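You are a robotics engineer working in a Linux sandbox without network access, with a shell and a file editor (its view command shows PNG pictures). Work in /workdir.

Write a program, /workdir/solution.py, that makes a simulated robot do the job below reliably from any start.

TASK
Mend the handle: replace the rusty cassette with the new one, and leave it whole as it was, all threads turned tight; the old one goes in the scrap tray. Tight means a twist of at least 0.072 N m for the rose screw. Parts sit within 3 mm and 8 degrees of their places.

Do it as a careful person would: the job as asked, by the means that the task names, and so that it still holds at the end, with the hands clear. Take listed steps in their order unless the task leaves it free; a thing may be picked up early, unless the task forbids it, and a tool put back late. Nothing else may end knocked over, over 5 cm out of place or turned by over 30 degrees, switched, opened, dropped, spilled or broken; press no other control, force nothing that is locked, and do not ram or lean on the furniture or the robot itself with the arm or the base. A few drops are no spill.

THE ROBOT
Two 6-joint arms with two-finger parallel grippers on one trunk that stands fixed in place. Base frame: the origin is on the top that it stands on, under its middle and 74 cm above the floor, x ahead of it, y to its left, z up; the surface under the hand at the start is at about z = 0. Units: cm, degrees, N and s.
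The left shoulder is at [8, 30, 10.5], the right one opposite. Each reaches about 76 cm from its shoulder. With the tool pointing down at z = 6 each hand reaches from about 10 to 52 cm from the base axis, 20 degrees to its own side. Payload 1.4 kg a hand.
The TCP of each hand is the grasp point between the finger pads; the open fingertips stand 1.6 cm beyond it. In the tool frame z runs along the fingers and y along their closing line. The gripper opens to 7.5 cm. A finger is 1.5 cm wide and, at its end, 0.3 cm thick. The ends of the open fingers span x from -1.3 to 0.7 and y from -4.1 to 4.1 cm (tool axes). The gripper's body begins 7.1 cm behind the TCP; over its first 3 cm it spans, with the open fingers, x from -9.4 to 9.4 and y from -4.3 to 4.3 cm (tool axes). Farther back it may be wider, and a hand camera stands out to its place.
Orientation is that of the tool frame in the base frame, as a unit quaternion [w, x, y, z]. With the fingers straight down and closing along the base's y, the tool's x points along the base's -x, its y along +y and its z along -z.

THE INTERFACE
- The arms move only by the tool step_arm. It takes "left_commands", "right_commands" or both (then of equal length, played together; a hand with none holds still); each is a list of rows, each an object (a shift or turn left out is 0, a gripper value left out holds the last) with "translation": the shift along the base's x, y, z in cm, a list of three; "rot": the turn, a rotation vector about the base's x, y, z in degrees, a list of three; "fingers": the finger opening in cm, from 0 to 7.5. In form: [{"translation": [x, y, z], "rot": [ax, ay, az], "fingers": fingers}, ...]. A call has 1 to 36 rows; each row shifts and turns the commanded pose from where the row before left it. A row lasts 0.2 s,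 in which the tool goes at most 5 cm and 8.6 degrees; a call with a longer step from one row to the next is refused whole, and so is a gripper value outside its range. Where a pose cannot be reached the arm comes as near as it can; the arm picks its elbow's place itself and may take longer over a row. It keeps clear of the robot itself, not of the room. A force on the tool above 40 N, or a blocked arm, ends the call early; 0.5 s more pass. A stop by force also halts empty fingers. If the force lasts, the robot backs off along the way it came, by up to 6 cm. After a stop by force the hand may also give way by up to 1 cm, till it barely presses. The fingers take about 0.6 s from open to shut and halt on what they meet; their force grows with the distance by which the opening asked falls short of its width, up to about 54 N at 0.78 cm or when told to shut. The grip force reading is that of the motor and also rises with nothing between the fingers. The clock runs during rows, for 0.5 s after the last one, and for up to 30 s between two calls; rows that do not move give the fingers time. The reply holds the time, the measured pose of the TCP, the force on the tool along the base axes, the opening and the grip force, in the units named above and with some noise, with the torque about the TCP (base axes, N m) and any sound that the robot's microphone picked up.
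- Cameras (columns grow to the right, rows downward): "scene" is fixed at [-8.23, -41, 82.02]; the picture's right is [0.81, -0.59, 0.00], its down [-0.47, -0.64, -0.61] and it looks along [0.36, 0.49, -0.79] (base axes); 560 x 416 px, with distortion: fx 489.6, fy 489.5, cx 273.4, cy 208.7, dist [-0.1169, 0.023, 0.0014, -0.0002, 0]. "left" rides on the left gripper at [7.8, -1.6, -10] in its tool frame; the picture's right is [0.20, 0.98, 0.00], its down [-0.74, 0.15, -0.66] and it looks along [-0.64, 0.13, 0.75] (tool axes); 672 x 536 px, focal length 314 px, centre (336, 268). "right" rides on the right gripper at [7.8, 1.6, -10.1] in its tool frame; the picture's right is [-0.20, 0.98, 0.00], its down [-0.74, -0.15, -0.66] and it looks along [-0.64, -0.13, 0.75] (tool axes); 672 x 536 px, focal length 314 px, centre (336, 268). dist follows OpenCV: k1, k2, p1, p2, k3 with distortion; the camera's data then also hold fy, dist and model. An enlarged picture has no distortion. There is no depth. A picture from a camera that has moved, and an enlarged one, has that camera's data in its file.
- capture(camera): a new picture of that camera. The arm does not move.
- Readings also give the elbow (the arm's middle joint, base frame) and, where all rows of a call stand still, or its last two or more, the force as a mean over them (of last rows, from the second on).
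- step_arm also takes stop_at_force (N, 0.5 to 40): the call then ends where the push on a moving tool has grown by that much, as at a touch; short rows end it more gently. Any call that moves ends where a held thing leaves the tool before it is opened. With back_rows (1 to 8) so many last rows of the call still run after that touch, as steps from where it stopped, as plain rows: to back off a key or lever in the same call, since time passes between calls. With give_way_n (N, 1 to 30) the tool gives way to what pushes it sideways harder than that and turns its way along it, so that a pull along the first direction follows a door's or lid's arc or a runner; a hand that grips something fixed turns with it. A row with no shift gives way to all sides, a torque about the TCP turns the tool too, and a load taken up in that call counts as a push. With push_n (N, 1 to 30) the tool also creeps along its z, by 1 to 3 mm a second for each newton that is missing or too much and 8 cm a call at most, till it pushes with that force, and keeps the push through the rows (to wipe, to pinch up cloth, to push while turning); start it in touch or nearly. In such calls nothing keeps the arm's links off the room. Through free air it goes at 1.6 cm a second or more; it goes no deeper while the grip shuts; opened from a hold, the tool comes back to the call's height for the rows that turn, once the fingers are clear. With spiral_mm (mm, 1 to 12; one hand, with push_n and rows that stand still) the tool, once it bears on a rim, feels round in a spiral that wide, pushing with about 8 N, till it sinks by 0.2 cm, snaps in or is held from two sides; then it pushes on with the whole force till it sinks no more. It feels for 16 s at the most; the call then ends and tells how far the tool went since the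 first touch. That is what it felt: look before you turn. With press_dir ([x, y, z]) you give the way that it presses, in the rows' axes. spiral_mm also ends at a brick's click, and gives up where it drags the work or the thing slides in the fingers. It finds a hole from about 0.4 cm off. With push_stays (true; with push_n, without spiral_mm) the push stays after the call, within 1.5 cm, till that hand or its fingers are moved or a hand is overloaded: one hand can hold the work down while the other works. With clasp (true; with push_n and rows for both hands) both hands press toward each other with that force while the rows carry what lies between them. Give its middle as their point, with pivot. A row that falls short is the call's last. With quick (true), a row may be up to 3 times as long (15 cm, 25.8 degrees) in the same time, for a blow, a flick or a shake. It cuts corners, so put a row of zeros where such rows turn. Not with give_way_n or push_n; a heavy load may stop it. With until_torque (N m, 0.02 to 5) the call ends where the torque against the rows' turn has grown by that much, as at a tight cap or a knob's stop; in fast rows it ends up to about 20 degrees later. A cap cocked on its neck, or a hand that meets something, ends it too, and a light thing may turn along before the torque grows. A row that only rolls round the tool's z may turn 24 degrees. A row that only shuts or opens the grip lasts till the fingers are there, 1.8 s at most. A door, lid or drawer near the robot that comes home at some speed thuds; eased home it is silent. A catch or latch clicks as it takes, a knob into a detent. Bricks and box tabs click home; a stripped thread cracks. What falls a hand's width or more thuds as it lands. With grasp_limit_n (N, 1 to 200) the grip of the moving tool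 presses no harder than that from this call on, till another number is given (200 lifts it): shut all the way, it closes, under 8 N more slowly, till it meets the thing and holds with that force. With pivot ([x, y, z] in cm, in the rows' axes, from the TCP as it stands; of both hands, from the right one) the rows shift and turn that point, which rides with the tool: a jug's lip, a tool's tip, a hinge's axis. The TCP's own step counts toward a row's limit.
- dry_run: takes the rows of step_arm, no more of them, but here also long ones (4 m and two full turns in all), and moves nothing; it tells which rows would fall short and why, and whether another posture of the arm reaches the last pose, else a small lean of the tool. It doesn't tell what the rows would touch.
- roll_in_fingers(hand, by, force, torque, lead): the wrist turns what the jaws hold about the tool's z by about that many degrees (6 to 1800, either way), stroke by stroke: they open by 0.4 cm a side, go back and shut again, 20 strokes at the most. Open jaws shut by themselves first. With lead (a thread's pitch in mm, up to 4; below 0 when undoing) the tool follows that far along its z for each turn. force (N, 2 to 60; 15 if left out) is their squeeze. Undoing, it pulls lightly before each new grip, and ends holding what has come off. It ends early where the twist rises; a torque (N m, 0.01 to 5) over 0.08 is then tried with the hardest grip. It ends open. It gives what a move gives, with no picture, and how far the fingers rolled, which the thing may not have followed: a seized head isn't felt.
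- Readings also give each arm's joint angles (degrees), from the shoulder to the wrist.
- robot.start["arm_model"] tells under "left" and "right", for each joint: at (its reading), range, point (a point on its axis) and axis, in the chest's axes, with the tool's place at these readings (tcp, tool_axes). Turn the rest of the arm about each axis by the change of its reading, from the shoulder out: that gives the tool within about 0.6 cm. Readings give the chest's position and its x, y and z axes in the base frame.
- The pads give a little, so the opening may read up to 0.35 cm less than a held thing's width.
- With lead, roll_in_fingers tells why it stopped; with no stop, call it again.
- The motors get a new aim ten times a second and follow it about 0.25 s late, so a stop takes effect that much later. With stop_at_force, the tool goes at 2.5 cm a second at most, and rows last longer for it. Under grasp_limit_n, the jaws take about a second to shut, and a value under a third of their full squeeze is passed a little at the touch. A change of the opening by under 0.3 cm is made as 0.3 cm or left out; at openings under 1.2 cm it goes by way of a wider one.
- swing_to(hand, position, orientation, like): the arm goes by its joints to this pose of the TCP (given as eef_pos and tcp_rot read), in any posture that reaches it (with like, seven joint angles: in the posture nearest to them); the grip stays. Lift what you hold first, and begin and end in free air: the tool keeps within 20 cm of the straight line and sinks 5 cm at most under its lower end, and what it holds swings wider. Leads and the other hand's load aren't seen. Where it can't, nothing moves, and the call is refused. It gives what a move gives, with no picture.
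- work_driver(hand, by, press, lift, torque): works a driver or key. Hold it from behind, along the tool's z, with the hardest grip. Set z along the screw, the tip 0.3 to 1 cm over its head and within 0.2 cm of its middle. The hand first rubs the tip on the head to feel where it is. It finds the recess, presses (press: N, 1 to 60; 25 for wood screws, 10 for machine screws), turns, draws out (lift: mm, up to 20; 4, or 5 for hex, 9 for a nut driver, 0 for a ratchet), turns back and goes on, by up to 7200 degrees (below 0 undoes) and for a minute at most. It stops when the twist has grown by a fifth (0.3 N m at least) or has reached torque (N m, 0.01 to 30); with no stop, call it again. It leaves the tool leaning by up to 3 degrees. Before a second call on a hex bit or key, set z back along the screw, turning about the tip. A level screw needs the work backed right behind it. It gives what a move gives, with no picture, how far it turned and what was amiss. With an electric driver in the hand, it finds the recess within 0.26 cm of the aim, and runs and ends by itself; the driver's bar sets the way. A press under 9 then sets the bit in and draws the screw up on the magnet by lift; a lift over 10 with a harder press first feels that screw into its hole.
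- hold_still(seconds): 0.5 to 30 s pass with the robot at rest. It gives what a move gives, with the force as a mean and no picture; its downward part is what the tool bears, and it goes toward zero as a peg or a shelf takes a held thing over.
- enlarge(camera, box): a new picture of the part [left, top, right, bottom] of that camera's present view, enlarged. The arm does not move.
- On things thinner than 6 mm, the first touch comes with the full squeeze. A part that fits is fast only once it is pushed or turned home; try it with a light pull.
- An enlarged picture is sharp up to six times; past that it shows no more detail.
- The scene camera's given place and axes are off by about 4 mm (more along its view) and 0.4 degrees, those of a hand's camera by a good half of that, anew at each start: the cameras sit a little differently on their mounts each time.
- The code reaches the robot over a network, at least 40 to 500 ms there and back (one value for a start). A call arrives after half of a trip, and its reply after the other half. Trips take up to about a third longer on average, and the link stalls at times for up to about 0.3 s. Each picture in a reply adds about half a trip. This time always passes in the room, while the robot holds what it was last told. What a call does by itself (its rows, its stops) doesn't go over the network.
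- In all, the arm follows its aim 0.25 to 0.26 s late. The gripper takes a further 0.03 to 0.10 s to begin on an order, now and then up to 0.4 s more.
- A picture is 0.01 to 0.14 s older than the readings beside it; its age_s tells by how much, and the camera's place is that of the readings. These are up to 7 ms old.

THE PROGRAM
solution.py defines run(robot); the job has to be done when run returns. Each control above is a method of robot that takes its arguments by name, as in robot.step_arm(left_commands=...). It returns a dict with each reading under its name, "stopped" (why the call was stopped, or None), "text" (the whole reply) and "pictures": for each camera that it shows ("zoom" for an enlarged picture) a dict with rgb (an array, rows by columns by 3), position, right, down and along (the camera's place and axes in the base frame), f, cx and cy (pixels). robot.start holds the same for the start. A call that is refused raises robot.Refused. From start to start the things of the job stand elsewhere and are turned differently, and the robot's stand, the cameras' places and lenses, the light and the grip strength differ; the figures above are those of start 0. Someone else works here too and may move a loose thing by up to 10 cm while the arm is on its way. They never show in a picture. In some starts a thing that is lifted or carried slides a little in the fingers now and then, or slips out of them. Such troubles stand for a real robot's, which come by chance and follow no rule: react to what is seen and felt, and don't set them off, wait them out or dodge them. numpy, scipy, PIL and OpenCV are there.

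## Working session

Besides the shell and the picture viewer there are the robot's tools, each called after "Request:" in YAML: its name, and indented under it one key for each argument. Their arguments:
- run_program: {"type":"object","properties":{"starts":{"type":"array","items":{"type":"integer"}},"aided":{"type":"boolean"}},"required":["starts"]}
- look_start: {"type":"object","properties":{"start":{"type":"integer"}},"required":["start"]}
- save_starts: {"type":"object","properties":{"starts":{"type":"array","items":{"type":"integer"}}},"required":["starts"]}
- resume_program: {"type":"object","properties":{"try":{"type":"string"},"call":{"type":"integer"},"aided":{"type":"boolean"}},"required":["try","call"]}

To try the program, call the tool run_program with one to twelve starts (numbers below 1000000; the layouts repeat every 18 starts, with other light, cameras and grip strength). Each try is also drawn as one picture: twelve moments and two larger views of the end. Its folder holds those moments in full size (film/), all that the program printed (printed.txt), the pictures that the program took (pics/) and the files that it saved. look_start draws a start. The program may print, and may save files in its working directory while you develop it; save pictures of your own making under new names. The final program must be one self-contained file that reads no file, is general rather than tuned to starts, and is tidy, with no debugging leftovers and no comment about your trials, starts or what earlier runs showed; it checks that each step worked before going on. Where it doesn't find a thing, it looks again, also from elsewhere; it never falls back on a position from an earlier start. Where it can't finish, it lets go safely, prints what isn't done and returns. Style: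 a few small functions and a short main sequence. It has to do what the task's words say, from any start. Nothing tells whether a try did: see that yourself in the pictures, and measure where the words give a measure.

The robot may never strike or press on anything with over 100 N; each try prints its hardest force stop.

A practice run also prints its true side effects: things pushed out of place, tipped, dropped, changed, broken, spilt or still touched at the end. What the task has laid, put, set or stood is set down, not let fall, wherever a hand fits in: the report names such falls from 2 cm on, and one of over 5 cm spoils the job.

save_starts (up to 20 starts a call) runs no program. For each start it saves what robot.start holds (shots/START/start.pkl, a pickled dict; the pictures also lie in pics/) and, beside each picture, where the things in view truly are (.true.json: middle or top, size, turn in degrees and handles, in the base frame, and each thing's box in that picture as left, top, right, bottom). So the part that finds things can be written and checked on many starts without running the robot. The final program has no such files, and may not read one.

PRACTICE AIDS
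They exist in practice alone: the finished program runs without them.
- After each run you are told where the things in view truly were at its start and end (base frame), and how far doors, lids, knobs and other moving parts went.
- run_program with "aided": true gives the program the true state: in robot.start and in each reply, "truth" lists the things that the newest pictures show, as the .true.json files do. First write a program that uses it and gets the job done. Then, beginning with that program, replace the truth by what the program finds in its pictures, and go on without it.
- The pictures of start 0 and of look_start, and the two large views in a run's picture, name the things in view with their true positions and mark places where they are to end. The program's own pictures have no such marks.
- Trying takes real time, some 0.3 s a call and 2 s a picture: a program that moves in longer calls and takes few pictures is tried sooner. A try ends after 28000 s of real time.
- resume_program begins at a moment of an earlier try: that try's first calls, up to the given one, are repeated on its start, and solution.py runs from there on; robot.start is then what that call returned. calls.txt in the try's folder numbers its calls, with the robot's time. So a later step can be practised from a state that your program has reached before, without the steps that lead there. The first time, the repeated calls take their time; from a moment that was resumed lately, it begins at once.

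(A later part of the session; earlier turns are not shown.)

```bash
cd /workdir && cat src/4_job.py
```

```text
# ---------------------------------------------------------------- the things

# Table, door, latch, tabs, screw stand and spindle.
FIXED = [(np.eye(4), *solid) for solid in [
    (0, 0, 0, 0, 200, 0), (-7, 7, -6, 15, 0, DOOR_TOP), (-1.5, 1.5, -7.6, -6, 0, 3), (-9.4, 9.4, 3, 6, 0, 1),
    (7.5, 14.5, -15.5, -12.5, .3, 1.9), (-.4, .4, -.4, .4, 0, SPINDLE_TOP)]]
FINGER = np.array([[x, thick * side, z] for z, thick, back, front in [
    (1.6, .35, -.6, .6), (.4, .6, -1.5, .7), (-1, 1.1, -2.8, 1), (-2.5, 1.8, -4, 1.5), (-4, 2.5, -5, 2)]
    for x in np.linspace(back, front, 5) for side in (0, 1)])
BODY = grid(np.linspace(-4.5, 9.4, 15), np.linspace(-4.3, 4.3, 9), [-7.1])
NARROW, WIDE = 1.45, 3      # openings round a screw: between strokes, and at first
ABOVE_SCREW = PLATE_TOP + 1.3   # the fingertips' height between two strokes
SLIPS = [pose([0, 0, out]) @ about(np.array([0, 0, 1.2]), [0, tip, 0])   # how a part may have moved in the fingers
         for out in (0, .7, 1.4) for tip in (0, -6, 6, -12, 12, -20, 20)]
PLAY_OPEN = 1.4             # the fingers come round a part with so much to spare


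def near(A, B, period, within=.3):
    """Whether two poses are the same, to so much on the spindle and twice that elsewhere."""
    return (norm((A - B)[:3, 3]) < within * (1 if on_spindle(B) else 3)
            and abs(wrap(yaw_of(A) - yaw_of(B), period)) < (8 if on_spindle(B) else 16))


def hand_points(opening):
    finger = FINGER + [0, opening / 2, 0]
    return np.r_[finger, finger * [1, -1, 1], BODY]


def clear(points, solids, margin=.25):
    return not any(((outside(apply(inv(T), points), *box) < radius + margin) & (points[:, 2] < top + .05)).any()
                   for T, *box, radius, top in solids)


def way_out(T):
    """How far a part at T has to go straight up to be free."""
    return SPINDLE_TOP + .4 - T[2, 3] if on_spindle(T) else 3


def grasp(part, yaw, lean):
    """The tool's pose in the part's frame."""
    return pose([0, 0, part.tip + .55 * np.sin(np.radians(lean))], down(yaw, lean)) @ pose([0, 0, -TIP])


def spots(places, z, yaws=range(0, 360, 30)):
    return [flat(x, y, z, yaw) for x, y in places for yaw in yaws]


def corners():
    """Places on the door's corners where the plate's screws hang free on both sides."""
    inward = np.sign(DOOR.mean(0) - DOOR)
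    return [flat(*(corner + .56 * way), heading(way) + turn) for corner, way in zip(DOOR, inward) for turn in (0, 180)]


def retried(work):
    """Lets work on a screw begin anew from above when it fails."""
    def tries(job, *args):
        for _ in range(3):
            try:
                return work(job, *args)
            except Failed as trouble:
                print(f"A screw: {trouble}.")
                job.hand.grip(max(job.hand.width, NARROW))
                job.hand.rise(11)
        raise Failed("a screw could not be turned")
    return tries


# ---------------------------------------------------------------- the work

class Job:
    def __init__(self, robot):
        self.robot = robot
        self.hands = [Hand(robot, side) for side in ("left", "right")]
        self.hand = self.hands[1]   # the one at work
        self.load = None        # the part that it was last to move
        self.held = None        # that part's pose in the tool's frame while it is held
        *self.parts, self.tray = handle_parts()
        self.lever, self.cover, self.plate, self.rusty, self.new = self.parts
        for part in self.parts[:4]:
            part.T = part.mounted()[0]
        self.origin = None      # of the door's frame
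        self.sighted = None     # the yaw at a screw for which the hand's errors are known
        self.tried = []         # poses of the tool that something was in the way of

    # ---- hands

    def use(self, hand):
        if hand is not self.hand:
            self.hand.stand_aside()
        self.hand = hand

    def use_nearest(self, point):
        if self.held is None:
            self.use(min(self.hands, key=lambda hand: norm(point - hand.base[:2]) - 8 * (hand is self.hand)))

    def withdraw(self):
        """Sets down what is still held, lets go and takes the hand away."""
        if self.held is not None:
            with suppress(Failed):
                self.park(self.load)
        hand = self.hand
        if self.held is not None:
            hand.move(raised(hand.tool, -hand.tool[2, 3]), speed=.4, stop_at_force=8)
        hand.grip(min(7.5, hand.width + .7))
        with suppress(Failed):
            hand.rise(TRAVEL)
            hand.stand_aside()

    def look_at(self, point, turn=0, short=2):
        """Takes the hand to where its camera looks down on the point."""
        hand = self.hand
        towards = np.r_[min(point[0], 12), point[1]] - hand.base[:2]
        spot = hand.base[:2] + unit(towards) * np.clip(norm(towards) - short, 15, 44)
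        hand.travel(pose([*spot, 15], down(heading(towards) + turn, 8)))

    # ---- finding things

    def survey(self):
        """Finds the door, and lets each hand learn its errors by it."""
        scene = View(self.robot.start["pictures"]["scene"])
        self.origin = match_door(scene, grid(np.arange(15, 45, .7), np.arange(-35, 25, .7), [0], [0]))[:3, 3]
        print("door", self.origin, true_things("rose cover"))  #DEV
        for hand in self.hands:
            hand.origin = self.origin
        for hand in self.hands:
            self.use(hand)
            hand.grip(7.5)
            seen, tips = 0, [side for side in (1, -1) if not hand.sight_tip(side)]
            for turn, short in ((0, 4), (45, 2), (-45, 2), (20, 8), (-20, 0), (0, 10)):
                self.look_at([0, 4.5], turn, short)
                seen += hand.sight_door(first=not seen)
                tips = [side for side in tips if not hand.sight_tip(side)]
                if seen >= 3 and not tips:
                    break
            print("   tips left", tips, hand.error[MOUNT])  #DEV
            if not seen:
                raise Failed(f"the {hand.side} hand does not see the door")

    def close_look(self, part, guesses, reach=1, turn=10):
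        """The part's pose near one of the guesses by an enlarged picture, or None."""
        view = self.hand.zoom(apply(guesses[0], np.concatenate(part.bodies)), reach + .3)
        found = part.measure(view, guesses, reach, turn)
        report(self, part, view, guesses[0], found)  #DEV
        return found if found is not None and found[2, 3] > min(T[2, 3] for T in guesses) - .8 else None

    def spot(self, part):
        """Looks for the part from where the hand is. Tells whether it was found."""
        view, known = self.hand.look(), part.T is not None
        report(self, part, view, None, None)  #DEV
        guesses = part.likely(view, resting(part, self.origin, yaw_of(part.T) if known else 0))
        if known:
            guesses = [T for T in (part.T, *part.mounted()[:1]) if view.shows(view.project(T[:3, 3]))] + guesses
        for T in guesses:
            T = self.close_look(part, [T], 1.2, 44 if part is self.plate else 90)
            if T is not None and not any(norm((other.T - T)[:3, 3]) < .5 for other in self.others(part)):
                part.T = T
                return True
        return False

    def find(self, part):
        """Looks for the part where it was or seems to be, then all over the table."""
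        scene = View(self.robot.capture(camera="scene")["pictures"]["scene"])
        scene.T = pose(-self.origin) @ scene.T
        hints = [T[:2, 3] for T in (part.T, *part.likely(scene, resting(part, self.origin))[:1]) if T is not None]
        table = grid([16, 28, 40], np.arange(-40, 40, 14)) - self.origin[:2]
        for point in hints + sorted(table, key=lambda point: norm(point - (hints + [0])[0])):
            self.use_nearest(point)
            self.look_at(point)
            self.hand.sight_door()
            if self.spot(part):
                return
        raise Failed(f"the {part.name} cannot be found")

    def locate(self, part):
        T = self.close_look(part, [part.T])
        if T is None:
            raise Failed("it is not where it was")
        part.T = T

    def see_held(self, part):
        """Notes how the part truly sits in the fingers."""
        T = self.close_look(part, [self.hand.tool @ slip @ self.held for slip in SLIPS])
        if T is not None:
            self.held = inv(self.hand.tool) @ T

    # ---- planning

    def others(self, part):
        return [other for other in self.parts if other is not part and other.T is not None]

    def solids(self, part):
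        """What stands in the way of a hand that moves the part."""
        pole = (pose(-self.origin), 0, 0, 0, 0, 5.5, 99)
        walls = [] if self.tray.T is None else [(self.tray.T, *box, .1, self.tray.height) for box in (
            (-6, 6, 5, 5), (-6, 6, -5, -5), (6, 6, -5, 5), (-6, -6, -5, 5))]
        return FIXED + [pole] + walls + [other.solid() for other in self.others(part)]

    def parking(self, part):
        """The free places on the door at which the part can be left."""
        if part is self.lever:
            places = spots([(-5.6, -7.6), (5.6, -7.6)], .8, [0])
        elif part is self.plate:
            places = corners()
        else:
            places = spots([(4, 7), (-4, 7), (0, 11.8)], DOOR_TOP, range(0, 360, 30))
        body = part.band(-9, 0, .4)
        for room in (5, 2, 0):  # for the hand that takes the new cassette
            solids = [(other.T, *other.box, other.radius + room * (other is self.new), 99)
                      for other in self.others(part) if not on_spindle(other.T)]
            if free := [place for place in places if clear(apply(place, body), solids, .5)]:
                return free
        raise Failed("there is no room for it")

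    def cost(self, hand, tool):
        """The effort of a pose of the tool, which is more where it was tried in vain."""
        return hand.effort(tool) + 6 * sum(norm((tool - tried)[:3, 3]) < 1 and norm(tool[:, 0] - tried[:, 0]) < .4
                                           for tried in self.tried)

    def usable(self, hand, part, T, G, spare=1):
        """Whether the hand, with the grasp G, can take the part up from T or leave it there."""
        tool = T @ G
        farther = pose(spare * np.r_[unit(tool[:2, 3] - hand.base[:2]), 0]) @ tool
        lift = TRAVEL - tool[2, 3] if part is self.plate else way_out(T)
        return (clear(apply(tool, hand_points(2 * part.radius + PLAY_OPEN)), self.solids(part), .3 * spare)
                and hand.reaches(tool) and hand.reaches(raised(farther, lift)))

    def plans(self, part, T, places):
        """The hands and grasps that can take a part from T to one of the places, the easiest first."""
        for lean in (0, 7, 14, 21):
            ways = [(hand, grasp(part, yaw, lean)) for hand in self.hands for yaw in part.yaws]
            for hand, G in sorted(ways, key=lambda way: self.cost(way[0], T @ way[1]) + min(
                    way[0].effort(place @ way[1]) for place in places)):
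                if self.usable(hand, part, T, G) and any(self.usable(hand, part, place, G) for place in places):
                    yield hand, G

    def stops(self, part, places):
        """The places, and then spots on the door from which a new grip takes the part to one of them."""
        yield places
        for spot in self.parking(part):
            if next(self.plans(part, spot, places), None):
                yield [spot]

    def choose_grasp(self, part, places):
        for goals in self.stops(part, places):
            for way in self.plans(part, part.T, goals):
                return way
        raise Failed("no hand can take it where it has to go")

    def choose_place(self, part, places):
        G = inv(self.held)
        for goals in chain(self.stops(part, places), [self.parking(part)]):
            for place in sorted(goals, key=lambda place: self.cost(self.hand, place @ G)):
                if self.usable(self.hand, part, place, G, spare=0):
                    return place
        raise Failed("the hand cannot put it down anywhere")

    # ---- moving parts

    def bring(self, part, places):
        """Takes the part to one of the places(), through whatever happens to it on the way."""
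        self.load, self.tried, laid = part, [], False
        for _ in range(10):
            try:
                if self.held is None:
                    if (laid or not part.snaps) and any(near(part.T, place, part.period) for place in places()):
                        return
                    self.pick(part, places())
                if self.held is not None:
                    laid = False
                    self.put(part, self.choose_place(part, places()))
                    laid = True
            except Failed as trouble:
                print(f"The {part.name}: {trouble}.")
                self.recover(part)
                if isinstance(trouble, Stuck) and part is self.plate:
                    for y in SCREWS:
                        self.undo(y, 2)
        raise Failed(f"the {part.name} could not be moved")

    def park(self, part):
        self.bring(part, lambda: self.parking(part))

    def mount(self, part):
        self.bring(part, part.mounted)

    def scrap(self, part):
        self.bring(part, lambda: [self.tray.T @ spot for spot in spots([(0, 0)], .4)])

    def holds(self, part):
        return self.held is not None and abs(self.hand.width - 2 * part.radius) < .5

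    def recover(self, part):
        """Comes straight up, and looks for the part unless it is still in the fingers."""
        hand = self.hand
        hand.step([{}] * 4)
        if not self.holds(part):
            self.held = None
            hand.grip(min(7.5, 2 * part.radius + PLAY_OPEN))
        hand.rise(11)
        if self.held is None:
            self.find(part)

    def pick(self, part, places):
        """Takes the part up, unless it turns out to lie otherwise than was planned for."""
        hand, G = self.choose_grasp(part, places)
        print("PLAN", part.name, hand.side, "yaw", round(yaw_of(part.T @ G)), "lean", round(180 - tilt_of(G)), TRUTH.get("t"), "call", TRUTH.get("n"))  #DEV
        self.use(hand)
        hand.travel(raised(part.T @ G, way_out(part.T)), fingers=min(7.5, 2 * part.radius + PLAY_OPEN))
        hand.sight_door()
        expected = part.T
        self.locate(part)
        if not near(part.T, expected, part.period, .4):
            return
        goal = part.T @ G
        hand.settle(raised(goal, min(way_out(part.T), part.height + .3)), .12)
        self.lower(goal, .3)
        hand.settle(goal)
        hand.grip(0)
        print("   gripped", hand.width, hand.force, (inv(goal) @ hand.tool)[:3, 3])  #DEV
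        self.held = inv(G)
        if not self.holds(part):
            raise Failed("it is not between the fingers")
        for force in (40, 40) if part.snaps else (15, 25):
            if hand.move(raised(goal, way_out(part.T)), speed=.8, stop_at_force=force) or not self.holds(part):
                break
        else:
            hand.move(goal, speed=.4, stop_at_force=8)
            self.held = None
            raise Stuck("it does not come off")
        print("   lifted", hand.width, hand.force, (inv(raised(goal, way_out(part.T))) @ hand.tool)[:3, 3])  #DEV
        if not self.holds(part):
            raise Failed("it has slipped out of the fingers")

    def lower(self, goal, slack, beyond=0):
        """Goes down to the goal. A stop on the way may be the joints' friction, so it tries again."""
        for force in (8, 8, 12):
            self.hand.move(raised(goal, -beyond), speed=.4, stop_at_force=force)
            print("   lowered", self.hand.force, (self.hand.tool - goal)[:3, 3], rotvec(self.hand.tool[:3, :3] @ goal[:3, :3].T))  #DEV
            if (self.hand.tool - goal)[2, 3] < slack:
                return
        self.tried.append(goal)
        raise Failed("something is in the way down")

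    def put(self, part, place):
        hand = self.hand
        print("   to", place[:3, 3], round(yaw_of(place)), "yaw", round(yaw_of(place @ inv(self.held))), TRUTH.get("t"), "call", TRUTH.get("n"))  #DEV
        hand.travel(raised(place, way_out(place) + .5) @ inv(self.held))
        hand.sight_door()
        if part is self.rusty and place[2, 3] < DOOR_TOP:
            self.check_tray()
        self.see_held(part)
        goal = place @ inv(self.held)
        if not self.holds(part) or not self.usable(hand, part, place, inv(self.held), spare=-.5):
            raise Failed("it has slid in the fingers")
        hand.settle(raised(goal, way_out(place) - .1 if on_spindle(place) else 2), .05)
        if part is self.plate and on_spindle(place):
            goal = self.line_up_screws(self.line_up_screws(goal, 2), .9)
        self.lower(goal, .25 if on_spindle(place) and not part.snaps else .8, beyond=.2)
        if part.snaps and on_spindle(place):
            self.snap_home(goal)
        else:
            hand.move(raised(goal, max(0, (hand.tool - goal)[2, 3])))
        part.T, self.held = place, None
        hand.grip(min(7.5, 2 * part.radius + PLAY_OPEN))
        hand.move(raised(goal, way_out(place)))
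        self.locate(part)

    def line_up_screws(self, goal, height):
        """Lowers the plate to that height over the goal. Gives the goal at which its screws meet their threads."""
        hand = self.hand
        self.lower(raised(goal, height), .3)
        hand.sight_door()
        for _ in range(4):
            height = (hand.tool - goal)[2, 3]
            first, second = self.heads(TIGHT_TOP + height)
            shift, turn = -(first + second) / 2, np.degrees((first - second)[0] / np.ptp(SCREWS))
            print("   line up", round(height, 2), first[:2], second[:2], round(turn, 1), hand.force); screws(hand, "hanging")  #DEV
            if not norm(shift) < .4:
                break
            goal = flat(*shift, np.clip(turn, -3, 3)) @ raised(hand.tool, -height)
            if norm(shift) < .04 and abs(turn) < 1:
                break
            hand.settle(raised(goal, height), .03)
        return goal

    def heads(self, top):
        """How far each screw's head seems to be from where it is when it stands upright with its top at that height."""
        places = np.array([[0, y, top] for y in SCREWS])
        view = self.hand.zoom(places, 1.5)
        dump("heads", self.hand, view, top=top)  #DEV
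        return [screw_head(view, pose(place)) - place for place in places]

    def check_tray(self):
        """Makes sure that the tray is still under the hand."""
        expected = self.tray.T
        found = self.close_look(self.tray, [expected])
        if found is not None:
            self.tray.T = found
        elif not self.spot(self.tray):
            self.find(self.tray)
        if not near(self.tray.T, expected, 180):
            raise Failed("the tray has moved")

    def snap_home(self, goal):
        """Presses harder and harder till the part is heard to snap."""
        hand = self.hand
        hand.heard = ""
        for depth in np.arange(1, 3, .3):
            pressed = hand.move(raised(goal, -depth), speed=.2)
            print("   pressed", hand.force, (hand.tool - goal)[:3, 3], hand.width)  #DEV
            if "snap" in hand.heard or not pressed:
                break
        hand.move(raised(hand.tool, .1))
        if "snap" not in hand.heard:
            raise Failed("it does not snap home")

    # ---- screws

    def choose_stroke(self, y):
        """Takes the hand that can turn farthest at the screw. Gives the yaws of its stroke to the left."""
        def stroke(hand):
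            runs = groupby(range(-88, 89, 8), lambda yaw: hand.reaches(at_screw(y * 1.4, yaw, ABOVE_SCREW)))
            return max((list(run) for reached, run in runs if reached), key=len, default=[])

        self.use(max(self.hands, key=lambda hand: len(stroke(hand)) + 2 * (hand is self.hand)))
        yaws = stroke(self.hand)
        if len(yaws) < 4:
            raise Failed("no hand reaches the screws")
        return steps(yaws[0], yaws[-1])

    def feel_plate(self, y, yaw):
        """Lowers the fingers round the screw. Gives the height at which they touch the plate."""
        hand, self.sighted = self.hand, None
        hand.travel(at_screw(y, yaw, SPINDLE_TOP + 1.5), fingers=WIDE)
        hand.sight_door()
        way = [hand.within_reach(at_screw(y, yaw, z)) for z in (SPINDLE_TOP + .3, 7.6)]
        hand.follow(way, speed=.5, stop_at_force=10)
        hand.settle(way[-1], .05)
        hand.move(at_screw(y, yaw, PLATE_TOP + .4), speed=.3, stop_at_force=8)
        hand.move(at_screw(y, yaw, PLATE_TOP - .5), speed=.1, stop_at_force=4)
        print("   touch", hand.force, hand.tool[:3, 3])  #DEV
        if abs(hand.tool[2, 3] - TIP - PLATE_TOP) > .3:
            raise Failed("the fingers do not come down round the screw")
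        return hand.tool[2, 3] - TIP

    def stroke(self, y, yaws, z, pace=25, **options):
        """Grips the screw with the tips at height z and turns it through the yaws. Tells whether it held it."""
        hand = self.hand
        self.roll_back(y, yaws[0])
        if self.sighted != yaws[0]:
            hand.sight_door()
            hand.settle(at_screw(y, yaws[0], ABOVE_SCREW))
        rows = hand.rows([at_screw(y, yaws[0], z)], .8) + [{}, {"fingers": 0}]
        turn = [at_screw(y, yaw, z) for yaw in yaws[1:]]
        if pace > 8:
            hand.step(rows + hand.rows(turn, turn=pace) + [{}], quick=True)
        elif hand.step(rows + [{}]):
            hand.step(hand.rows(turn, turn=pace) + [{}], **options)
        print("    ", (hand.tool - at_screw(y, 0, z))[:3, 3], round(z, 2), hand.force, hand.twist, hand.width, TRUTH["t"])  #DEV
        self.sighted = yaws[0] if .55 < hand.width < 1 else None
        return self.sighted is not None

    def roll_back(self, y, yaw):
        """Lets go and turns to the yaw, above the screw and away from the spindle."""
        hand = self.hand
        yaws, goal = steps(wrap(yaw_of(hand.tool) - 90 * np.sign(y)), yaw), at_screw(y, yaw, ABOVE_SCREW)
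        rows = [{"fingers": max(hand.width, NARROW)}] + hand.rows([at_screw(y * 1.05, yaws[0], ABOVE_SCREW)]) + [{}]
        rows += hand.rows([at_screw(y * 1.4, yaw, ABOVE_SCREW) for yaw in yaws[1:]], turn=25)
        hand.step(rows + hand.rows([goal]) + [{"fingers": NARROW}], quick=True)
        print("  | back", (hand.tool - goal)[:3, 3], hand.force, end="")  #DEV
        if norm((hand.tool - goal)[:3, 3]) > .2 or abs((inv(goal) @ hand.tool)[1, 3]) > .12:
            hand.settle(goal, .1)

    def spin(self, y, yaws, level, out, turns):
        """Turns a screw that stands out by so many turns. After a missed grip it starts from square on."""
        way, misses = np.sign(yaws[-1] - yaws[0]), 0
        while turns > 0:
            stroke = yaws[np.argmax(abs(yaws) < 52):] if out < .3 or misses else yaws
            if self.stroke(y, stroke, level + np.clip(PITCH * out, 0, .3)):
                turns, out, misses = turns - np.ptp(stroke) / 360, out + way * np.ptp(stroke) / 360, 0
            elif (misses := misses + 1) > 2:
                raise Failed("the fingers have lost the screw")

    def leave_screw(self, y, yaws):
        self.roll_back(y, square_on(yaws))
        way = [self.hand.within_reach(at_screw(y * 1.4, square_on(yaws), z)) for z in (7, 10)]
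        self.hand.follow(way, stop_at_force=15)

    def stands(self, top):
        """For each screw, whether it is seen upright in its hole with its top at that height."""
        self.use_nearest(np.zeros(2))
        self.hand.travel(pose([-2, 0, 13], down(0)))
        self.hand.sight_door()
        offsets = self.heads(top)
        print("HEADS", top, offsets); screws(self.hand, "truly", True)  #DEV
        return [norm(offset) < .12 for offset in offsets]

    def stand_up(self, y, shift):
        """Rights a leaning screw with a light grip, and stirs its tip down into the thread."""
        yaws = self.choose_stroke(y)
        hand, yaw = self.hand, square_on(yaws)
        top = pose([shift, 0, 0]) @ at_screw(y, yaw, self.feel_plate(y, yaw) + .45)
        hand.settle(top, .05)
        hand.step([{"fingers": 0}, {}, {}], grasp_limit_n=6)
        print("   light grip", hand.width, hand.force, (hand.tool - top)[:3, 3]); screws(hand, "gripped")  #DEV
        circle = ring(.1, 0, count=8)
        way = np.r_[circle, circle, [[0, 0, 0]]] - np.outer(np.linspace(0, .35, 17), [0, 0, 1])
        hand.follow([pose(step) @ top for step in way], stop_at_force=10)
        print("   stirred", hand.width, hand.force, (hand.tool - top)[:3, 3]); screws(hand, "stirred")  #DEV
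        hand.step([{"fingers": NARROW}, {}], grasp_limit_n=200)
        hand.grip(WIDE)
        hand.follow([hand.within_reach(at_screw(y, yaw, z)) for z in (7, 10)], stop_at_force=15)

    @retried
    def start_screws(self):
        """Sees to it that both screws stand upright in their threads."""
        for shift in (0, 0, .1, -.1, 0):
            leaning = [y for y, upright in zip(SCREWS, self.stands(LOOSE_TOP)) if not upright]
            if not leaning:
                return
            self.stand_up(leaning[0], shift)
        raise Failed("it does not stand up")

    @retried
    def undo(self, y, turns=THREAD + 1.4):
        yaws = self.choose_stroke(y)
        print("SCREW", y, self.hand.side, yaws[0], yaws[-1], TRUTH.get("t"), "call", TRUTH.get("n"))  #DEV
        self.spin(y, yaws, self.feel_plate(y, square_on(yaws)), 0, turns)
        self.leave_screw(y, yaws)

    @retried
    def tighten(self, y):
        """Runs the screw down, and turns on till the fingers slip."""
        yaws = self.choose_stroke(y)[::-1]
        print("SCREW", y, self.hand.side, yaws[0], yaws[-1], TRUTH.get("t"), "call", TRUTH.get("n"))  #DEV
        level = self.feel_plate(y, square_on(yaws))
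        self.spin(y, yaws, level, THREAD - .3, THREAD - 1)
        firm, stops = yaws[np.argmax(abs(yaws) < 52):], 0
        for _ in range(int(4 * 360 / np.ptp(firm))):
            held = self.stroke(y, firm, level + .05, pace=8, until_torque=1.6 * TIGHT)
            stops = stops + 1 if held and self.hand.stopped else 0
            if stops == 2:
                break
        else:
            raise Failed("the screw does not get tight")
        self.stroke(y, firm[:4], level + .05, pace=5)
        self.leave_screw(y, yaws)
        if not self.stands(TIGHT_TOP)[SCREWS.index(y)]:
            raise Failed("the screw's head is not down on the plate")


def square_on(yaws):
    return np.clip(0, yaws.min() + 12, yaws.max() - 12)


def steps(a, b):
    return np.linspace(a, b, int(abs(b - a) / 24) + 2)


def at_screw(y, yaw, z):
    """The tool with its tips at height z round a screw. At yaw 0 the fingers' slim side faces the spindle."""
    return pose([0, y, z + TIP], down(90 * np.sign(y) + yaw))


def run(robot):
    robot = Spy(robot)  #DEV
    job = Job(robot)
    STATE["job"] = job  #DEV
    plan = [
        ("find the door", job.survey),
        ("find the new cassette", job.find, job.new),
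        ("find the scrap tray", job.find, job.tray),
        ("pull off the lever", job.park, job.lever),
        ("pull off the cover", job.park, job.cover),
        ("undo the first screw", job.undo, SCREWS[0]),
        ("undo the second screw", job.undo, SCREWS[1]),
        ("lift off the plate", job.park, job.plate),
        ("scrap the rusty cassette", job.scrap, job.rusty),
        ("fit the new cassette", job.mount, job.new),
        ("fit the plate", job.mount, job.plate),
        ("stand the screws in their threads", job.start_screws),
        ("tighten the first screw", job.tighten, SCREWS[0]),
        ("tighten the second screw", job.tighten, SCREWS[1]),
        ("press on the cover", job.mount, job.cover),
        ("press on the lever", job.mount, job.lever)]
    for done, (_, step, *things) in enumerate(plan):
        try:
            step(*things)
        except (Failed, robot.Refused) as trouble:
            print(f"Not done, as {trouble}: " + ", ".join(name for name, *_ in plan[done:]) + ".")
            break
    job.withdraw()
```

```bash
cd /workdir && cat src/2_see.py src/2_shape.py
```

```text
# ---------------------------------------------------------------- pictures

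class View:
    """A picture with its camera's pose T; log holds the colours' logarithms."""

    def __init__(self, picture):
        u, _, vt = np.linalg.svd(np.transpose([picture["right"], picture["down"], picture["along"]]))
        self.T = pose(picture["position"], u @ vt)
        self.f, self.centre = picture["f"], np.array([picture["cx"], picture["cy"]]) - .5
        rgb = np.ascontiguousarray(picture["rgb"])
        if picture.get("dist") is not None:
            K = np.array([[self.f, 0, self.centre[0]], [0, picture["fy"], self.centre[1]], [0, 0, 1]])
            rgb = cv2.undistort(rgb, K, np.array(picture["dist"], float))
        self.size = np.array(rgb.shape[1::-1])
        self.log = np.log(rgb.astype(np.float32) + 8)

    def project(self, points, camera=None):
        c = apply(inv(self.T if camera is None else camera), points)
        return self.centre + self.f * c[..., :2] / np.maximum(c[..., 2:], .5)

    def rays(self, pixels):
        xy = (np.asarray(pixels, float) - self.centre) / self.f
        return np.concatenate([xy, np.ones_like(xy[..., :1])], -1)

    def hit(self, pixels, z, camera=None):
        """Where the pixels' rays meet the plane at height z."""
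        T = self.T if camera is None else camera
        rays = self.rays(pixels) @ T[:3, :3].T
        return T[:3, 3] + rays * (z - T[2, 3]) / rays[..., 2:]

    def shows(self, pixels, margin=3):
        return np.all((pixels > margin) & (pixels < self.size - 1 - margin), axis=-1)

    def scale(self, point):
        """Pixels a cm at the point."""
        return self.f / max(apply(inv(self.T), point)[2], 1)

    def blurred(self, sigma):
        return cv2.GaussianBlur(self.log, (0, 0), sigma)


def sample(image, pixels):
    return np.concatenate([cv2.remap(image, rows, None, cv2.INTER_LINEAR, borderMode=cv2.BORDER_REPLICATE)
                           for rows in np.array_split(pixels.astype(np.float32), len(pixels) // 30000 + 1)])


def placed(points, places):
    """The points at each of the places (x, y, z, yaw)."""
    turned = (points[:, 0] + 1j * points[:, 1]) * np.exp(1j * np.radians(places[:, 3:]))
    return np.stack([turned.real, turned.imag, 0 * turned.real + points[:, 2]], -1) + places[:, None, :3]


def mean_at(view, image, points, places, unseen):
    """For each place, the image's mean over the points."""
    pixels = view.project(placed(points, places))
    return np.where(view.shows(pixels), sample(image, pixels), unseen).mean(1)


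def match_door(view, places):
    """The place that best shows a white slab with a dark brown handle on it and none round it."""
    image = view.blurred(1)
    pale, light = image[..., 2] - image[..., 0], image[..., 1]
    bright = light > np.percentile(light, 60) - .7
    wood, white = np.percentile(pale[bright], [20, 97])
    slab = np.clip((pale - wood) / (white - wood) * 3 - 1, 0, 1).astype(np.float32) * bright
    brown = (~bright & (pale < (wood + white) / 2)).astype(np.float32)
    table = (1 - slab) * np.where(bright, 1, .5).astype(np.float32)
    points = grid(np.arange(-8, 8.1, 2), np.linspace(-7, 16, 12), [DOOR_TOP])
    within = outside(points, -7, 7, -6, 15) == 0
    handle = np.r_[grid([-1.5, 0, 1.5], [-1.5, 0, 1.5], [6.1]), grid([0], np.arange(11), [9.8])]
    score = (mean_at(view, slab, points[within], places, .4) + mean_at(view, table, points[~within], places, .5)
             + .7 * mean_at(view, brown, handle, places, .2))
    return flat(*places[score.argmax()])


def door_edges(view, reach):
    """The edges of the door's top, each as (number, two rays through it, its doubt in pixels)."""
    image = view.blurred(.8)
    pixels = view.project(grid(np.linspace(-5, 5, 15), np.linspace(-4, 13, 21), [DOOR_TOP]))
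    pixels = pixels[view.shows(pixels)]
    if len(pixels) < 10:
        return []
    colours = sample(image, pixels[None])[0]
    white = np.median(colours[colours[:, 2] >= np.percentile(colours[:, 2], 90) - .2], axis=0)
    edges = []
    for k in range(4):
        a, b = DOOR[k], DOOR[(k + 1) % 4]
        points = np.linspace(a, b, 100)[2:-2]
        points = points[view.shows(view.project(points), -reach / 2)]
        pixels = view.project(points)
        if len(points) < 12 or norm(pixels[-1] - pixels[0]) < 30:
            continue
        normal = unit(pixels[-1] - pixels[0])[::-1] * [1, -1]
        normal *= np.sign(normal @ (view.project(points[0] + np.cross(b - a, [0, 0, .01])) - pixels[0]))
        face = np.mean((view.project(points - [0, 0, DOOR_TOP]) - pixels) @ normal)
        found = white_edge(view, image, white, pixels[0], pixels[-1], normal, reach, face > 4)
        if found is not None:
            edges.append((k, unit(view.rays(found)), .3 if face < 0 else 3 if face < 5 else .6))
    return edges


def white_edge(view, image, white, start, end, normal, reach, innermost):
    """Two pixels on the straight line near start-end at which the white ends, or None."""
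    count = int(norm(end - start) / 3)
    base, offsets, each = np.linspace(start, end, count), np.arange(-reach - 6, reach + 7), np.arange(count)
    pixels = base[:, None] + offsets[:, None] * normal
    profile = sample(image, pixels)
    drop = -np.gradient(profile[..., 1:].mean(-1), axis=1)
    inner, outer = np.roll(profile, 3, 1), np.roll(profile, -4, 1)
    votes = (np.clip(drop / .03, 0, 1) * view.shows(pixels) * (outer[..., 0] > inner[..., 0] - .8)
             * (abs(inner[..., 2] - inner[..., 0] - white[2] + white[0]) < .13) * (inner[..., 2] > white[2] - .6))
    ends = grid(*[np.arange(2 * reach + 1) + 6] * 2)
    lines = np.rint(np.linspace(ends[:, 0], ends[:, 1], count).T).astype(int)
    score = (votes * (1 + drop))[each, lines].sum(1)
    best, rivals = score.argmax(), score * np.all(ends < ends[score.argmax()] - 3, axis=1)
    if innermost and rivals.max() > score[best] / 2:
        best = rivals.argmax()
    near = lines[best][:, None] + np.arange(-2, 3)
    peak = near[each, drop[each[:, None], near].argmax(1)]
    before, at, after = (drop[each, peak + i] for i in (-1, 0, 1))
    offset = offsets[peak] + (before - after) / 2 / np.minimum(before - 2 * at + after, -1e-6)
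    good = (votes[each, peak] > .4) & (at >= before) & (at >= after)
    for tolerance in (1.5, 1, .7, .7):
        if good.sum() < max(10, count / 6):
            return None
        line = np.polyfit(each[good], offset[good], 1)
        good &= abs(np.polyval(line, each) - offset) < tolerance
    along = each[good].mean() + each[good].std() * np.array([-1, 1])
    return start + np.outer(along / (count - 1), end - start) + np.outer(np.polyval(line, along), normal)


def edge_misfit(camera, edges):
    return np.concatenate([rays @ camera[:3, :3].T @ unit(np.cross(DOOR[k] - camera[:3, 3], DOOR[(k + 1) % 4] - DOOR[k]))
                           * 314 / doubt for k, rays, doubt in edges])


def fingertip(view):
    """The pixel of the near corner of the dark finger in an enlarged picture, or None."""
    red = view.blurred(1.5)[..., 0]
    finger, ground = np.percentile(red, [8, 60])
    labels, _ = ndimage.label(red < .35 * finger + .65 * ground)
    if not labels[-1].any():
        return None
    rows, columns = np.nonzero(labels == np.bincount(labels[-1][labels[-1] > 0]).argmax())
    points = view.hit(np.c_[columns, rows], TIP, view.mount)
    front = points[:, 0].max()
    if not .3 < np.ptp(points[points[:, 0] > front - .4, 1]) < .85:
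        return None
    return view.project([front, points[points[:, 0] > front - .06, 1].mean(), TIP], view.mount)


# ---------------------------------------------------------------- shapes

def ring(radius, z, y=0, count=48):
    a = np.arange(count) * 2 * np.pi / count
    return np.c_[radius * np.cos(a), y + radius * np.sin(a), z + 0 * a]


def drum(*profile):
    return np.concatenate([ring(radius, z) for radius, z in profile])


def square(side, z):
    return apply(flat(0, 0, z, 45), ring(side / 2 ** .5, 0, count=4))


def bar(half, bottom, top, length, bevel):
    return np.r_[grid([-half, half], [0, length - bevel], [bottom + bevel, top - bevel]),
                 grid([bevel - half, half - bevel], [0, length - bevel], [bottom, top]),
                 grid([bevel - half, half - bevel], [length], [bottom + bevel, top - bevel])]


def along(loops, step=.1):
    """Points at even steps along closed lines, and the line's direction at each."""
    points, directions = [], []
    for loop in loops:
        sides = np.roll(loop, -1, 0) - loop
        ends = np.cumsum(norm(sides, axis=1))
        at = np.arange(step / 2, ends[-1], step)
        side = np.searchsorted(ends, at)
        directions.append(unit(sides[side]))
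        points.append(loop[side] + sides[side] - (ends[side] - at)[:, None] * directions[-1])
    return np.concatenate(points), np.concatenate(directions)


def outline(view, T, bodies):
    """The outline of convex bodies at T as the view shows it, in their own frame."""
    pixels = [view.project(apply(T, body)).astype(np.float32) for body in bodies]
    hulls = [cv2.convexHull(each, returnPoints=False).ravel() for each in pixels]
    parts = []
    for body, hull in zip(bodies, hulls):
        points, directions = along([body[hull]])
        free = [all(cv2.pointPolygonTest(each[other], tuple(pixel), True) < 1 for each, other in zip(pixels, hulls))
                for pixel in view.project(apply(T, points))]
        parts.append((points[free], directions[free]))
    return tuple(map(np.concatenate, zip(*parts)))


def slopes(view, sigma):
    """The colours' gradients as complex numbers, in units of the picture's grain."""
    down_, right = np.gradient(view.blurred(sigma), axis=(0, 1))
    slope = right + 1j * down_
    return slope / (3 * np.median(norm(slope[::4, ::4], axis=-1)) + .003)


def sample_complex(image, pixels):
    return sample(image.real, pixels) + 1j * sample(image.imag, pixels)


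def normals(view, points, directions):
    return unit(view.project(points + .01 * directions) - view.project(points)) @ [1j, -1]


def on_edges(view, T, lines, places, blur):
    """For each of the places in the frame T, how well the lines run along edges there, up to 1."""
    slope = slopes(view, 1.5)
    field = ndimage.gaussian_filter((slope ** 2).sum(-1) / (norm(slope, axis=-1) ** 2 + 1), blur)
    points, ahead = (apply(T, placed(each, places)) for each in (lines[0], lines[0] + lines[1]))
    pixels = view.project(points)
    score = (sample_complex(field, pixels) / normals(view, points, ahead - points) ** 2).real
    return (score * view.shows(pixels)).mean(1)


def peaks(places, score, apart, least):
    """Up to three of the places that score best and lie apart, as poses."""
    for _ in range(3):
        if score.max() > least:
            best = places[score.argmax()]
            peaks.score = score.max()  #DEV
            yield flat(*best)
            score = np.where(norm(places[:, :2] - best[:2], axis=1) < apart, -1, score)


def matches(view, T, lines, places, blur, least=-1):
    """The poses near T at which the lines run best along edges."""
    score = on_edges(view, T, lines, places, blur * view.scale(T[:3, 3]))
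    return (T @ place for place in peaks(places, score, .25, least))


def nearest_edges(view, slope, points, directions, reach):
    """For each point of a line: whether an edge runs near it, its pixel, and the way to its brighter side."""
    normal, offsets = normals(view, points, directions), np.arange(-reach - 1, reach + 2)
    across = np.c_[normal.real, normal.imag]
    pixels = view.project(points)[:, None] + offsets[:, None] * across[:, None]
    turned = sample_complex(slope, pixels) / normal[:, None, None]
    strength, sideways = norm(turned.real, axis=-1), norm(turned.imag, axis=-1)
    crests = ((strength >= np.roll(strength, 1, 1)) & (strength >= np.roll(strength, -1, 1)) & (strength > .7)
              & (sideways < .5 * strength) & (abs(offsets) <= reach) & view.shows(pixels))
    each, peak = np.arange(len(points)), np.argmax(crests * np.log1p(strength) / (1 + (offsets / reach) ** 2), 1)
    before, at, after = (strength[each, peak + i] for i in (-1, 0, 1))
    shift = np.clip((before - after) / 2 / np.minimum(before - 2 * at + after, -1e-6), -1, 1)
    brighter = np.sign(turned.real[each, peak].sum(-1))
    return crests[each, peak], pixels[each, peak] + shift[:, None] * across, brighter[:, None] * across


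def fit_edges(view, T, lines_at, doubt):
    """Fits a pose near T, and how far light bleeds over edges. Gives it and the share of the lines seen."""
    slope, x, doubt = slopes(view, 1.2), np.zeros(7), np.r_[doubt, 1]
    for reach in (8, 5, 3, 2):
        now = T @ nudge(x)
        points, directions = lines_at(now)
        seen, edge, across = nearest_edges(view, slope, apply(now, points), directions @ now[:3, :3].T, reach)

        def misfit(x):
            return ((view.project(apply(T @ nudge(x), points)) - edge) * across).sum(1)[seen] - x[6]

        for _ in range(2):
            weight = 1 / (1 + (3 * misfit(x) / reach) ** 2)
            x = least_squares(lambda x: np.r_[weight * misfit(x) / 2.5, x / doubt], x, method="lm", ftol=1e-3).x
    fit_edges.x = x  #DEV
    return T @ nudge(x), np.sum(abs(misfit(x)) < 1.5) / len(points)


@dataclass(eq=False)
class Part:
    """A thing whose frame T lies at the middle of its underside, and has no yaw when it is mounted."""
    name: str
    colours: tuple          # the least and most logarithms of red and blue over green, and of green over the picture's
    radius: float
    height: float
    seat: float = 0         # the height of its underside when mounted
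    tip: float = 0          # the fingertips' height over its underside when it is held
    box: tuple = (0, 0, 0, 0)   # seen from above, it reaches its radius beyond this rectangle
    bodies: tuple = ()      # convex clouds of points
    marks: tuple = ()       # closed lines on its top
    period: int = 180       # it is the same after this turn
    turns: tuple = (0,)     # the yaws at which it is sought
    yaws: tuple = tuple(range(-180, 180, 15))   # from where it can be gripped
    snaps: bool = False     # it is a push fit
    T: np.ndarray = None

    def mounted(self):
        return [flat(0, 0, self.seat, yaw) for yaw in range(0, 360, self.period)]

    def solid(self):
        return (self.T, *self.box, self.radius, self.T[2, 3] + max(self.height, 1.7))

    def band(self, low, high, step):
        """Points at its top's height that lie between low and high beyond its outline."""
        x0, x1, y0, y1 = np.add(self.box, np.array([-1, 1, -1, 1]) * (self.radius + high))
        points = grid(*(np.linspace(a, b, int((b - a) / step) + 2) for a, b in ((x0, x1), (y0, y1))), [self.height])
        beyond = outside(points, *self.box) - self.radius
        return points[(beyond >= low) & (beyond <= high + .01)]

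    def lines(self, view, T, marks=None):
        lines = [outline(view, T, self.bodies)] + [along([mark]) for mark in self.marks[:marks]]
        return tuple(map(np.concatenate, zip(*lines)))

    def fits(self, view, T, reach, turn, count):
        """So many poses, at most reach and turn from T, that fit its edges, each with the share that it explains."""
        shifts, doubt = np.linspace(-reach, reach, 2 * int(reach / .12) + 1), np.array([.5, .5, .4, 4, 4, 6])
        lines = [each[::3] for each in self.lines(view, T, marks=1 if turn > 15 else None)]
        places = grid(shifts, shifts, [0], range(-12, 13, 2) if any(self.box) else [0])
        for T in islice(matches(view, T, lines, places, .08), count):
            if self.marks:  # the first is round, and the others tell its yaw
                T, share = fit_edges(view, T, lambda T: self.lines(view, T, marks=1), doubt * [1, 1, 1, 1, 1, .01])
            if self.marks[1:]:
                T = next(matches(view, T, along(self.marks[1:]), grid([0], [0], [0], range(-turn, turn + 1, 2)), .03))
            if len(self.marks) != 1:
                T, share = fit_edges(view, T, lambda T: self.lines(view, T), doubt)
            yield T, share

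    def measure(self, view, guesses, reach, turn):
        """Its pose by its edges, near one of the guesses, or None."""
        best, most = None, .45
        for T, share in chain.from_iterable(self.fits(view, T, reach, turn, 1 if i else 3) for i, T in enumerate(guesses)):
            if share > most + .02:
                best, most = T, share
            if most > .8:
                break
        self.share = most  #DEV
        return best

    def alike(self, view):
        """How like the part's colour each pixel is, up to 1."""
        image = view.blurred(.8)
        colours = np.dstack([image[..., [0, 2]] - image[..., 1:2], image[..., 1] - np.percentile(image[..., 1], 60)])
        return np.exp(-norm((colours - np.clip(colours, *self.colours)) / [.1, .1, .2], axis=-1) ** 2).astype(np.float32)

    def likely(self, view, places):
        """The places at which the picture looks like the part, the best first."""
        alike, step = self.alike(view), 1.6 if self.box[0] else .8
        places = places[view.shows(view.project(places[:, :3])) & (unit(view.T[:3, 3] - places[:, :3])[:, 2] > .55)]
        within = mean_at(view, alike, self.band(-9, -.3, step), places, .3) if len(places) else np.zeros(0)
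        places, within = places[within > .4], within[within > .4]
        if not len(places):
            return []
        score = within - mean_at(view, alike, self.band(.8, 1.9, step), places, .1)
        if not any(self.box):
            score += on_edges(view, np.eye(4), along([ring(self.radius, self.height)], .4), places, 2)
        return list(peaks(places, score, 2, .35))


class Tray(Part):
    def mounted(self):
        return []

    def measure(self, view, guesses, reach, turn):
        """Its pose by the ground over which its colour is seen both at the floor and at the rim, or None."""
        ground = grid(*[np.arange(-10, 10, .2)] * 2, [0], [0]) + [*guesses[0][:2, 3], 0, 0]
        covered = mean_at(view, self.alike(view), grid([0], [0], [0, self.height]), ground, 0) > .75
        covered = ndimage.binary_opening(covered.reshape(100, 100), iterations=2).ravel()
        if covered.sum() < 1200:
            return None
        centre, sides, yaw = cv2.minAreaRect(ground[covered, :2].astype(np.float32))
        self.share = sides  #DEV
        if abs(np.sort(sides) - [10, 12]).max() < 2.5:
            return flat(*centre, 0, yaw + 90 * (sides[1] > sides[0]))


def screw_head(view, T):
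    """Where the top of a screw's head truly is that should be at T; not a number if none is seen."""
    places = grid(np.arange(-1.8, 1.8, .025), np.arange(-.5, .5, .025), [0], [0])
    found = matches(view, T, along([ring(.29, 0), ring(.36, 0)], .06), places, .015, .4)
    return next(found, T * np.nan)[:3, 3]


def handle_parts():
    brown = (.25, -1.5, -3), (.65, -.5, -1.05)
    cassette = dict(radius=2.44, height=1, seat=3.5, tip=.25, bodies=(drum((2.44, 0), (2.44, 1)),),
                    marks=(ring(2.44, 1), square(.86, 1), *(ring(.3, 1, y) for y in SCREWS)))
    corners = grid([-5.3, 5.3], [-4.3, 4.3], [0])
    return [
        Part("lever", brown, 1, 4, 6.1, 2, (0, 0, 0, 10), period=360, turns=range(0, 360, 10), yaws=(-90, 90), snaps=True,
             bodies=(drum((1.2, 0), (1.2, .3)), drum((1, 0), (1, 3.88), (.85, 4.03)), bar(.85, 2.85, 3.82, 11, .2))),
        Part("cover", brown, 2.84, 2.6, 3.5, .9, period=360, snaps=True,
             bodies=(drum((2.83, 0), (2.85, 2.25), (2.7, 2.6)),), marks=(ring(.68, 2.6),)),
        Part("plate", ((-.1, -.2, -.8), (.15, .1, -.15)), 2.5, .8, 4.5, .3,
             yaws=(*range(-45, 46, 15), *range(135, 226, 15)),
             bodies=(drum((2.5, 0), (2.5, .8)),), marks=(ring(2.5, .8), square(.86, .8))),
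        Part("rusty cassette", ((.5, -1.2, -1.5), (1, -.5, -.2)), **cassette),
        Part("new cassette", ((-2, .15, -1.5), (-.25, 1, .5)), **cassette),
        Tray("tray", ((.9, -1.3, -3), (2.5, .3, 1)), .7, 2.2, box=(-5.3, 5.3, -4.3, 4.3), turns=range(0, 180, 10),
             bodies=(np.concatenate([corner + drum((.7, 0), (.7, 2.2)) for corner in corners]),))]


def on_spindle(T):
    return norm(T[:2, 3]) < .6


def resting(part, origin, yaw=0):
    """The places (x, y, z, yaw) on the table and the door at which a part may lie."""
    step = .8 if any(part.box) else .35
    places = grid(np.arange(4, 58, step), np.arange(-54, 46, step), [0], np.add(part.turns, yaw)) - np.r_[origin, 0]
    places[outside(places, -7, 7, -6, 15) == 0, 2] = DOOR_TOP
    return places
```

```bash
cd /workdir && cat src/dev.py src/dev_end.py x2.py; cat ins3.py; cat off.py; ls runs | tail -30
```

```text
import pickle, copy, time
np.set_printoptions(precision=2, suppress=True, linewidth=200)
import builtins
def print(*a, **k):
    if "OFFLINE" in globals(): return builtins.print(*a, **k)
    with open("log.txt", "a") as f: builtins.print(*a, **k, file=f)
    if a and str(a[0]).startswith(("The ", "A screw", "Not done", "RESULT")): builtins.print(*a, **k)
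DUMPS = [0]
TRUTH = {}
def dump(name, hand, view, **more):
    DUMPS[0] += 1
    v = dict(view.__dict__); v["log"] = cv2.imencode(".png", np.rint(np.exp(view.log) - 8).clip(0, 255).astype(np.uint8))[1]
    v = {k: x for k, x in v.items() if k in ("T", "f", "centre", "size", "log", "mount")}
    pickle.dump(dict(view=v, tool=hand.tool, side=hand.side, width=hand.width, origin=hand.origin, error=hand.error, truth=TRUTH.get("now"), **more), open(f"d{DUMPS[0]:03d}_{name}.pkl", "wb"))
class Spy:
    def __init__(s, robot): s.r = robot; s.start = pickle.load(open(f'/workdir/runs/{RESUME[0]}/start.pkl', 'rb')) if RESUME else robot.start; pickle.dump(dict(s.start), open('start.pkl', 'wb')); s.Refused = robot.Refused; s.n = 0; TRUTH["start"] = robot.start.get("truth")
    def __getattr__(s, name):
        def call(**k):
            r = getattr(s.r, name)(**k); s.n += 1
            if "truth" in r and r.get("pictures"): TRUTH["now"] = r["truth"]; TRUTH.setdefault("last", {t["name"]: t for t in TRUTH["start"] or []}).update({t["name"]: t for t in r["truth"]})
            if r.get("heard"): print("   HEARD", r["heard"], "at", r.get("time_s"))
            if "time_s" in r: TRUTH["t"] = r["time_s"]
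            TRUTH["n"] = s.n
            return r
        return call
def true_things(word):
    return [(t["centre"], t["yaw"], t.get("tilt")) for t in TRUTH.get("now") or [] if word in t["name"] and "centre" in t]
STATE = {}
NAMES = {"lever": "door lever", "cover": "rose cover", "plate": "rose plate", "tray": "scrap tray"}
def spindle():
    c = [t for t in TRUTH["start"] if t["name"] == "rose cover"][0]["centre"]
    return np.array([c[0], c[1], 0])
def true_pose(name, truth=None):
    for t in truth or TRUTH.get("now") or []:
        if t["name"] == NAMES.get(name, name) and "centre" in t:
            T = flat(*(np.r_[t["centre"][:2], t["foot_top_z"][0]] - spindle()), t["yaw"] + (0 if name == "tray" else 90))
            return T @ pose([0, -4.93, 0]) if name == "lever" else T
RESUME = None   # (run folder, step)
def _checkpoints():
    depth, count = [0], [0]
    def wrap_(f):
        def g(job, *a, **k):
            if depth[0]: return f(job, *a, **k)
            count[0] += 1
            if RESUME and count[0] == 1:
                wides = {h.side: h.wide for h in job.hands}
                s = pickle.load(open(f"/workdir/runs/{RESUME[0]}/step{RESUME[1]:02d}.pkl", "rb"))
                for h, d in zip(job.hands, s["hands"]): h.__dict__.update(d)
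                for p, T in zip(job.parts + [job.tray], s["parts"]): p.T = T
                job.__dict__.update(s["job"]); job.hand = None if s["hand"] is None else job.hands[s["hand"]]
                TRUTH.update(s["truth"]); job.robot.n = TRUTH["n"]
                for h in job.hands: h.wide = wides[h.side]
            if RESUME and count[0] < RESUME[1]: return
            pickle.dump(dict(hands=[{k: v for k, v in h.__dict__.items() if k not in ("robot", "reply")} | {"wide": None} for h in job.hands], parts=[p.T for p in job.parts + [job.tray]], truth=TRUTH,
                job={k: v for k, v in job.__dict__.items() if k in ("origin", "held")}, hand=None if job.hand is None else job.hands.index(job.hand)), open(f"step{count[0]:02d}.pkl", "wb"))
            print(f"=== STEP {count[0]} {getattr(f, 'n', f.__name__)} after call {TRUTH.get('n')} t {TRUTH.get('t')}")
            depth[0] += 1
            try: return f(job, *a, **k)
            finally: depth[0] -= 1
        return g
    for n in ("survey", "find", "bring", "undo", "tighten", "start_screws"): setattr(Job, n, wrap_(getattr(Job, n)))
def report(job, part, view, T, found):
    true = true_pose(part.name) if TRUTH.get("start") else None
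    dump("wide" if T is None else "held" if job.held is not None and part is not job.tray else "locate", job.hand, view, part=part.name, T=T, found=found, true=true)
    if T is None: return
    show = lambda A: None if A is None else f"{A[:3, 3]} {yaw_of(A):.0f}"
    print("   see", part.name, show(T), "->", None if found is None else f"{(found - T)[:3, 3]} {rotvec(found[:3, :3] @ T[:3, :3].T).round(1)}", np.round(getattr(part, "share", 0), 2),
          "| err", None if found is None or true is None else f"{(found - true)[:3, 3].round(1)} {wrap(yaw_of(found) - yaw_of(true), part.period):.0f}", true_things(NAMES.get(part.name, part.name)) if found is None else "")
def screws(hand, note, pic=False):
    if not TRUTH.get("start"): return
    hand.zoom([0, 0, 5.5], 3.5)
    S = spindle()
    print(f"{note:14s}", [((np.array(t["centre"]) - S).round(2).tolist(), t["tilt"], t["foot_top_z"][0]) + ((t["yaw"],) if "screw" not in t["name"] or pic else ()) for t in TRUTH["now"] if t["name"] in ("rose screw", "rose plate", "new cassette")], hand.force)
_checkpoints()
_run = run
def run(robot):
    try: _run(robot); print("RESULT ended", TRUTH["t"])
    except Failed as e: print("RESULT failed", e, TRUTH["t"])
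    except Exception as e:
        import traceback
        print(traceback.format_exc()); print("RESULT CRASH", repr(e)[:100], TRUTH.get("t"))
_m = Job.mount
_l = Job.line_up_screws
OFF=[None]
def line_up_screws(job, goal, height):
    goal=_l(job, goal, height)
    if height < 1 and OFF[0] is not None:
        print("PROVOKE", OFF[0]); goal = pose(OFF[0]) @ goal; OFF[0] = None
        job.hand.settle(raised(goal, .9), .03)
    return goal
def mount(job, part):
    _m(job, part)
    if part is job.plate:
        rng=np.random.default_rng(int(abs(job.origin).sum()*1000))
        for k in range(2):
            if k == 1:
                a=rng.uniform(0,6.28); OFF[0]=np.array([np.cos(a),np.sin(a),0])*rng.uniform(.15,.25)
            job.park(part); _m(job, part)
Job.mount = mount; Job.line_up_screws = line_up_screws
import sys,re
for d in sys.argv[1:]:
    L=open(d+'/log.txt').read().split('\n'); o=[]; n=0
    for i,l in enumerate(L):
        m=re.findall(r'\(\[([^\]]*)\], (\d+), ([\d.]+)',l)
        def scr(): return ' '.join(f"({x[0].split(',')[0]},{x[0].split(',')[1].strip()},t{x[1]},z{x[2]})" for x in m[2:] if x[1]!='0' or x[2]!='3.3') or 'ok'
        if l.startswith('NATURAL'): o.append('NAT')
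        if l.startswith('UPSET'): o.append('\n  UP'+l[5:].replace(' ','')); n=0
        n+=l.startswith('truly')
        if n>3: continue
        if l.startswith('truly') and L[i-1].startswith('HEADS 6.2'): o.append('S:'+scr())
        if l.startswith('   light grip'): o.append('w'+l.split()[2])
        if l.startswith('gripped'): o.append('g:'+scr())
        if l.startswith('stirred'): o.append('st:'+scr())
    print(d[-3:],' '.join(o))
"""offline helpers: from off import *"""
import glob,os,sys,json
OFFLINE=1
exec(''.join(open(f).read() for f in sorted(glob.glob('/workdir/src/[1-4]_*.py')))+open('/workdir/src/dev.py').read())
from PIL import Image
def dump(*a,**k): pass
def ld(f):
    d=pickle.load(open(f,'rb')); v=View.__new__(View); v.__dict__.update(d['view']); v.rgb=cv2.imdecode(v.log,1); v.log=np.log(v.rgb.astype(np.float32)+8); d['view']=v; return d
def sheet(ims,cols,out='/workdir/tmp/a.png',sc=1):
    ims=[cv2.resize(np.ascontiguousarray(i),None,fx=sc,fy=sc,interpolation=cv2.INTER_AREA) for i in ims]
    h=max(i.shape[0] for i in ims);w=max(i.shape[1] for i in ims);M=np.zeros((h*((len(ims)+cols-1)//cols),w*cols,3),np.uint8)
    for k,i in enumerate(ims): M[h*(k//cols):h*(k//cols)+i.shape[0],w*(k%cols):w*(k%cols)+i.shape[1]]=i
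    Image.fromarray(M).save(out)
def rgb(v,gamma=1): return (255*((np.exp(v.log)-8).clip(0,255)/255)**gamma).astype(np.uint8)
def dots(im,uv,c=(255,0,255),r=1):
    for q in np.reshape(uv,(-1,2)): cv2.circle(im,tuple(int(x) for x in np.rint(q)),r,c,-1)
    return im
def label(im,t): cv2.putText(im,str(t),(5,28),0,.9,(0,255,0),2); return im
030_start9
031_start11
031_start14
032_start14
032_start3
033_start3
034_start108
034_start109
034_start110
034_start111
034_start112
034_start113
034_start114
034_start115
034_start116
034_start117
034_start118
034_start119
035_start110
035_start118
035_start120
035_start121
035_start122
035_start123
035_start124
035_start125
035_start126
035_start127
035_start130
035_start133
```

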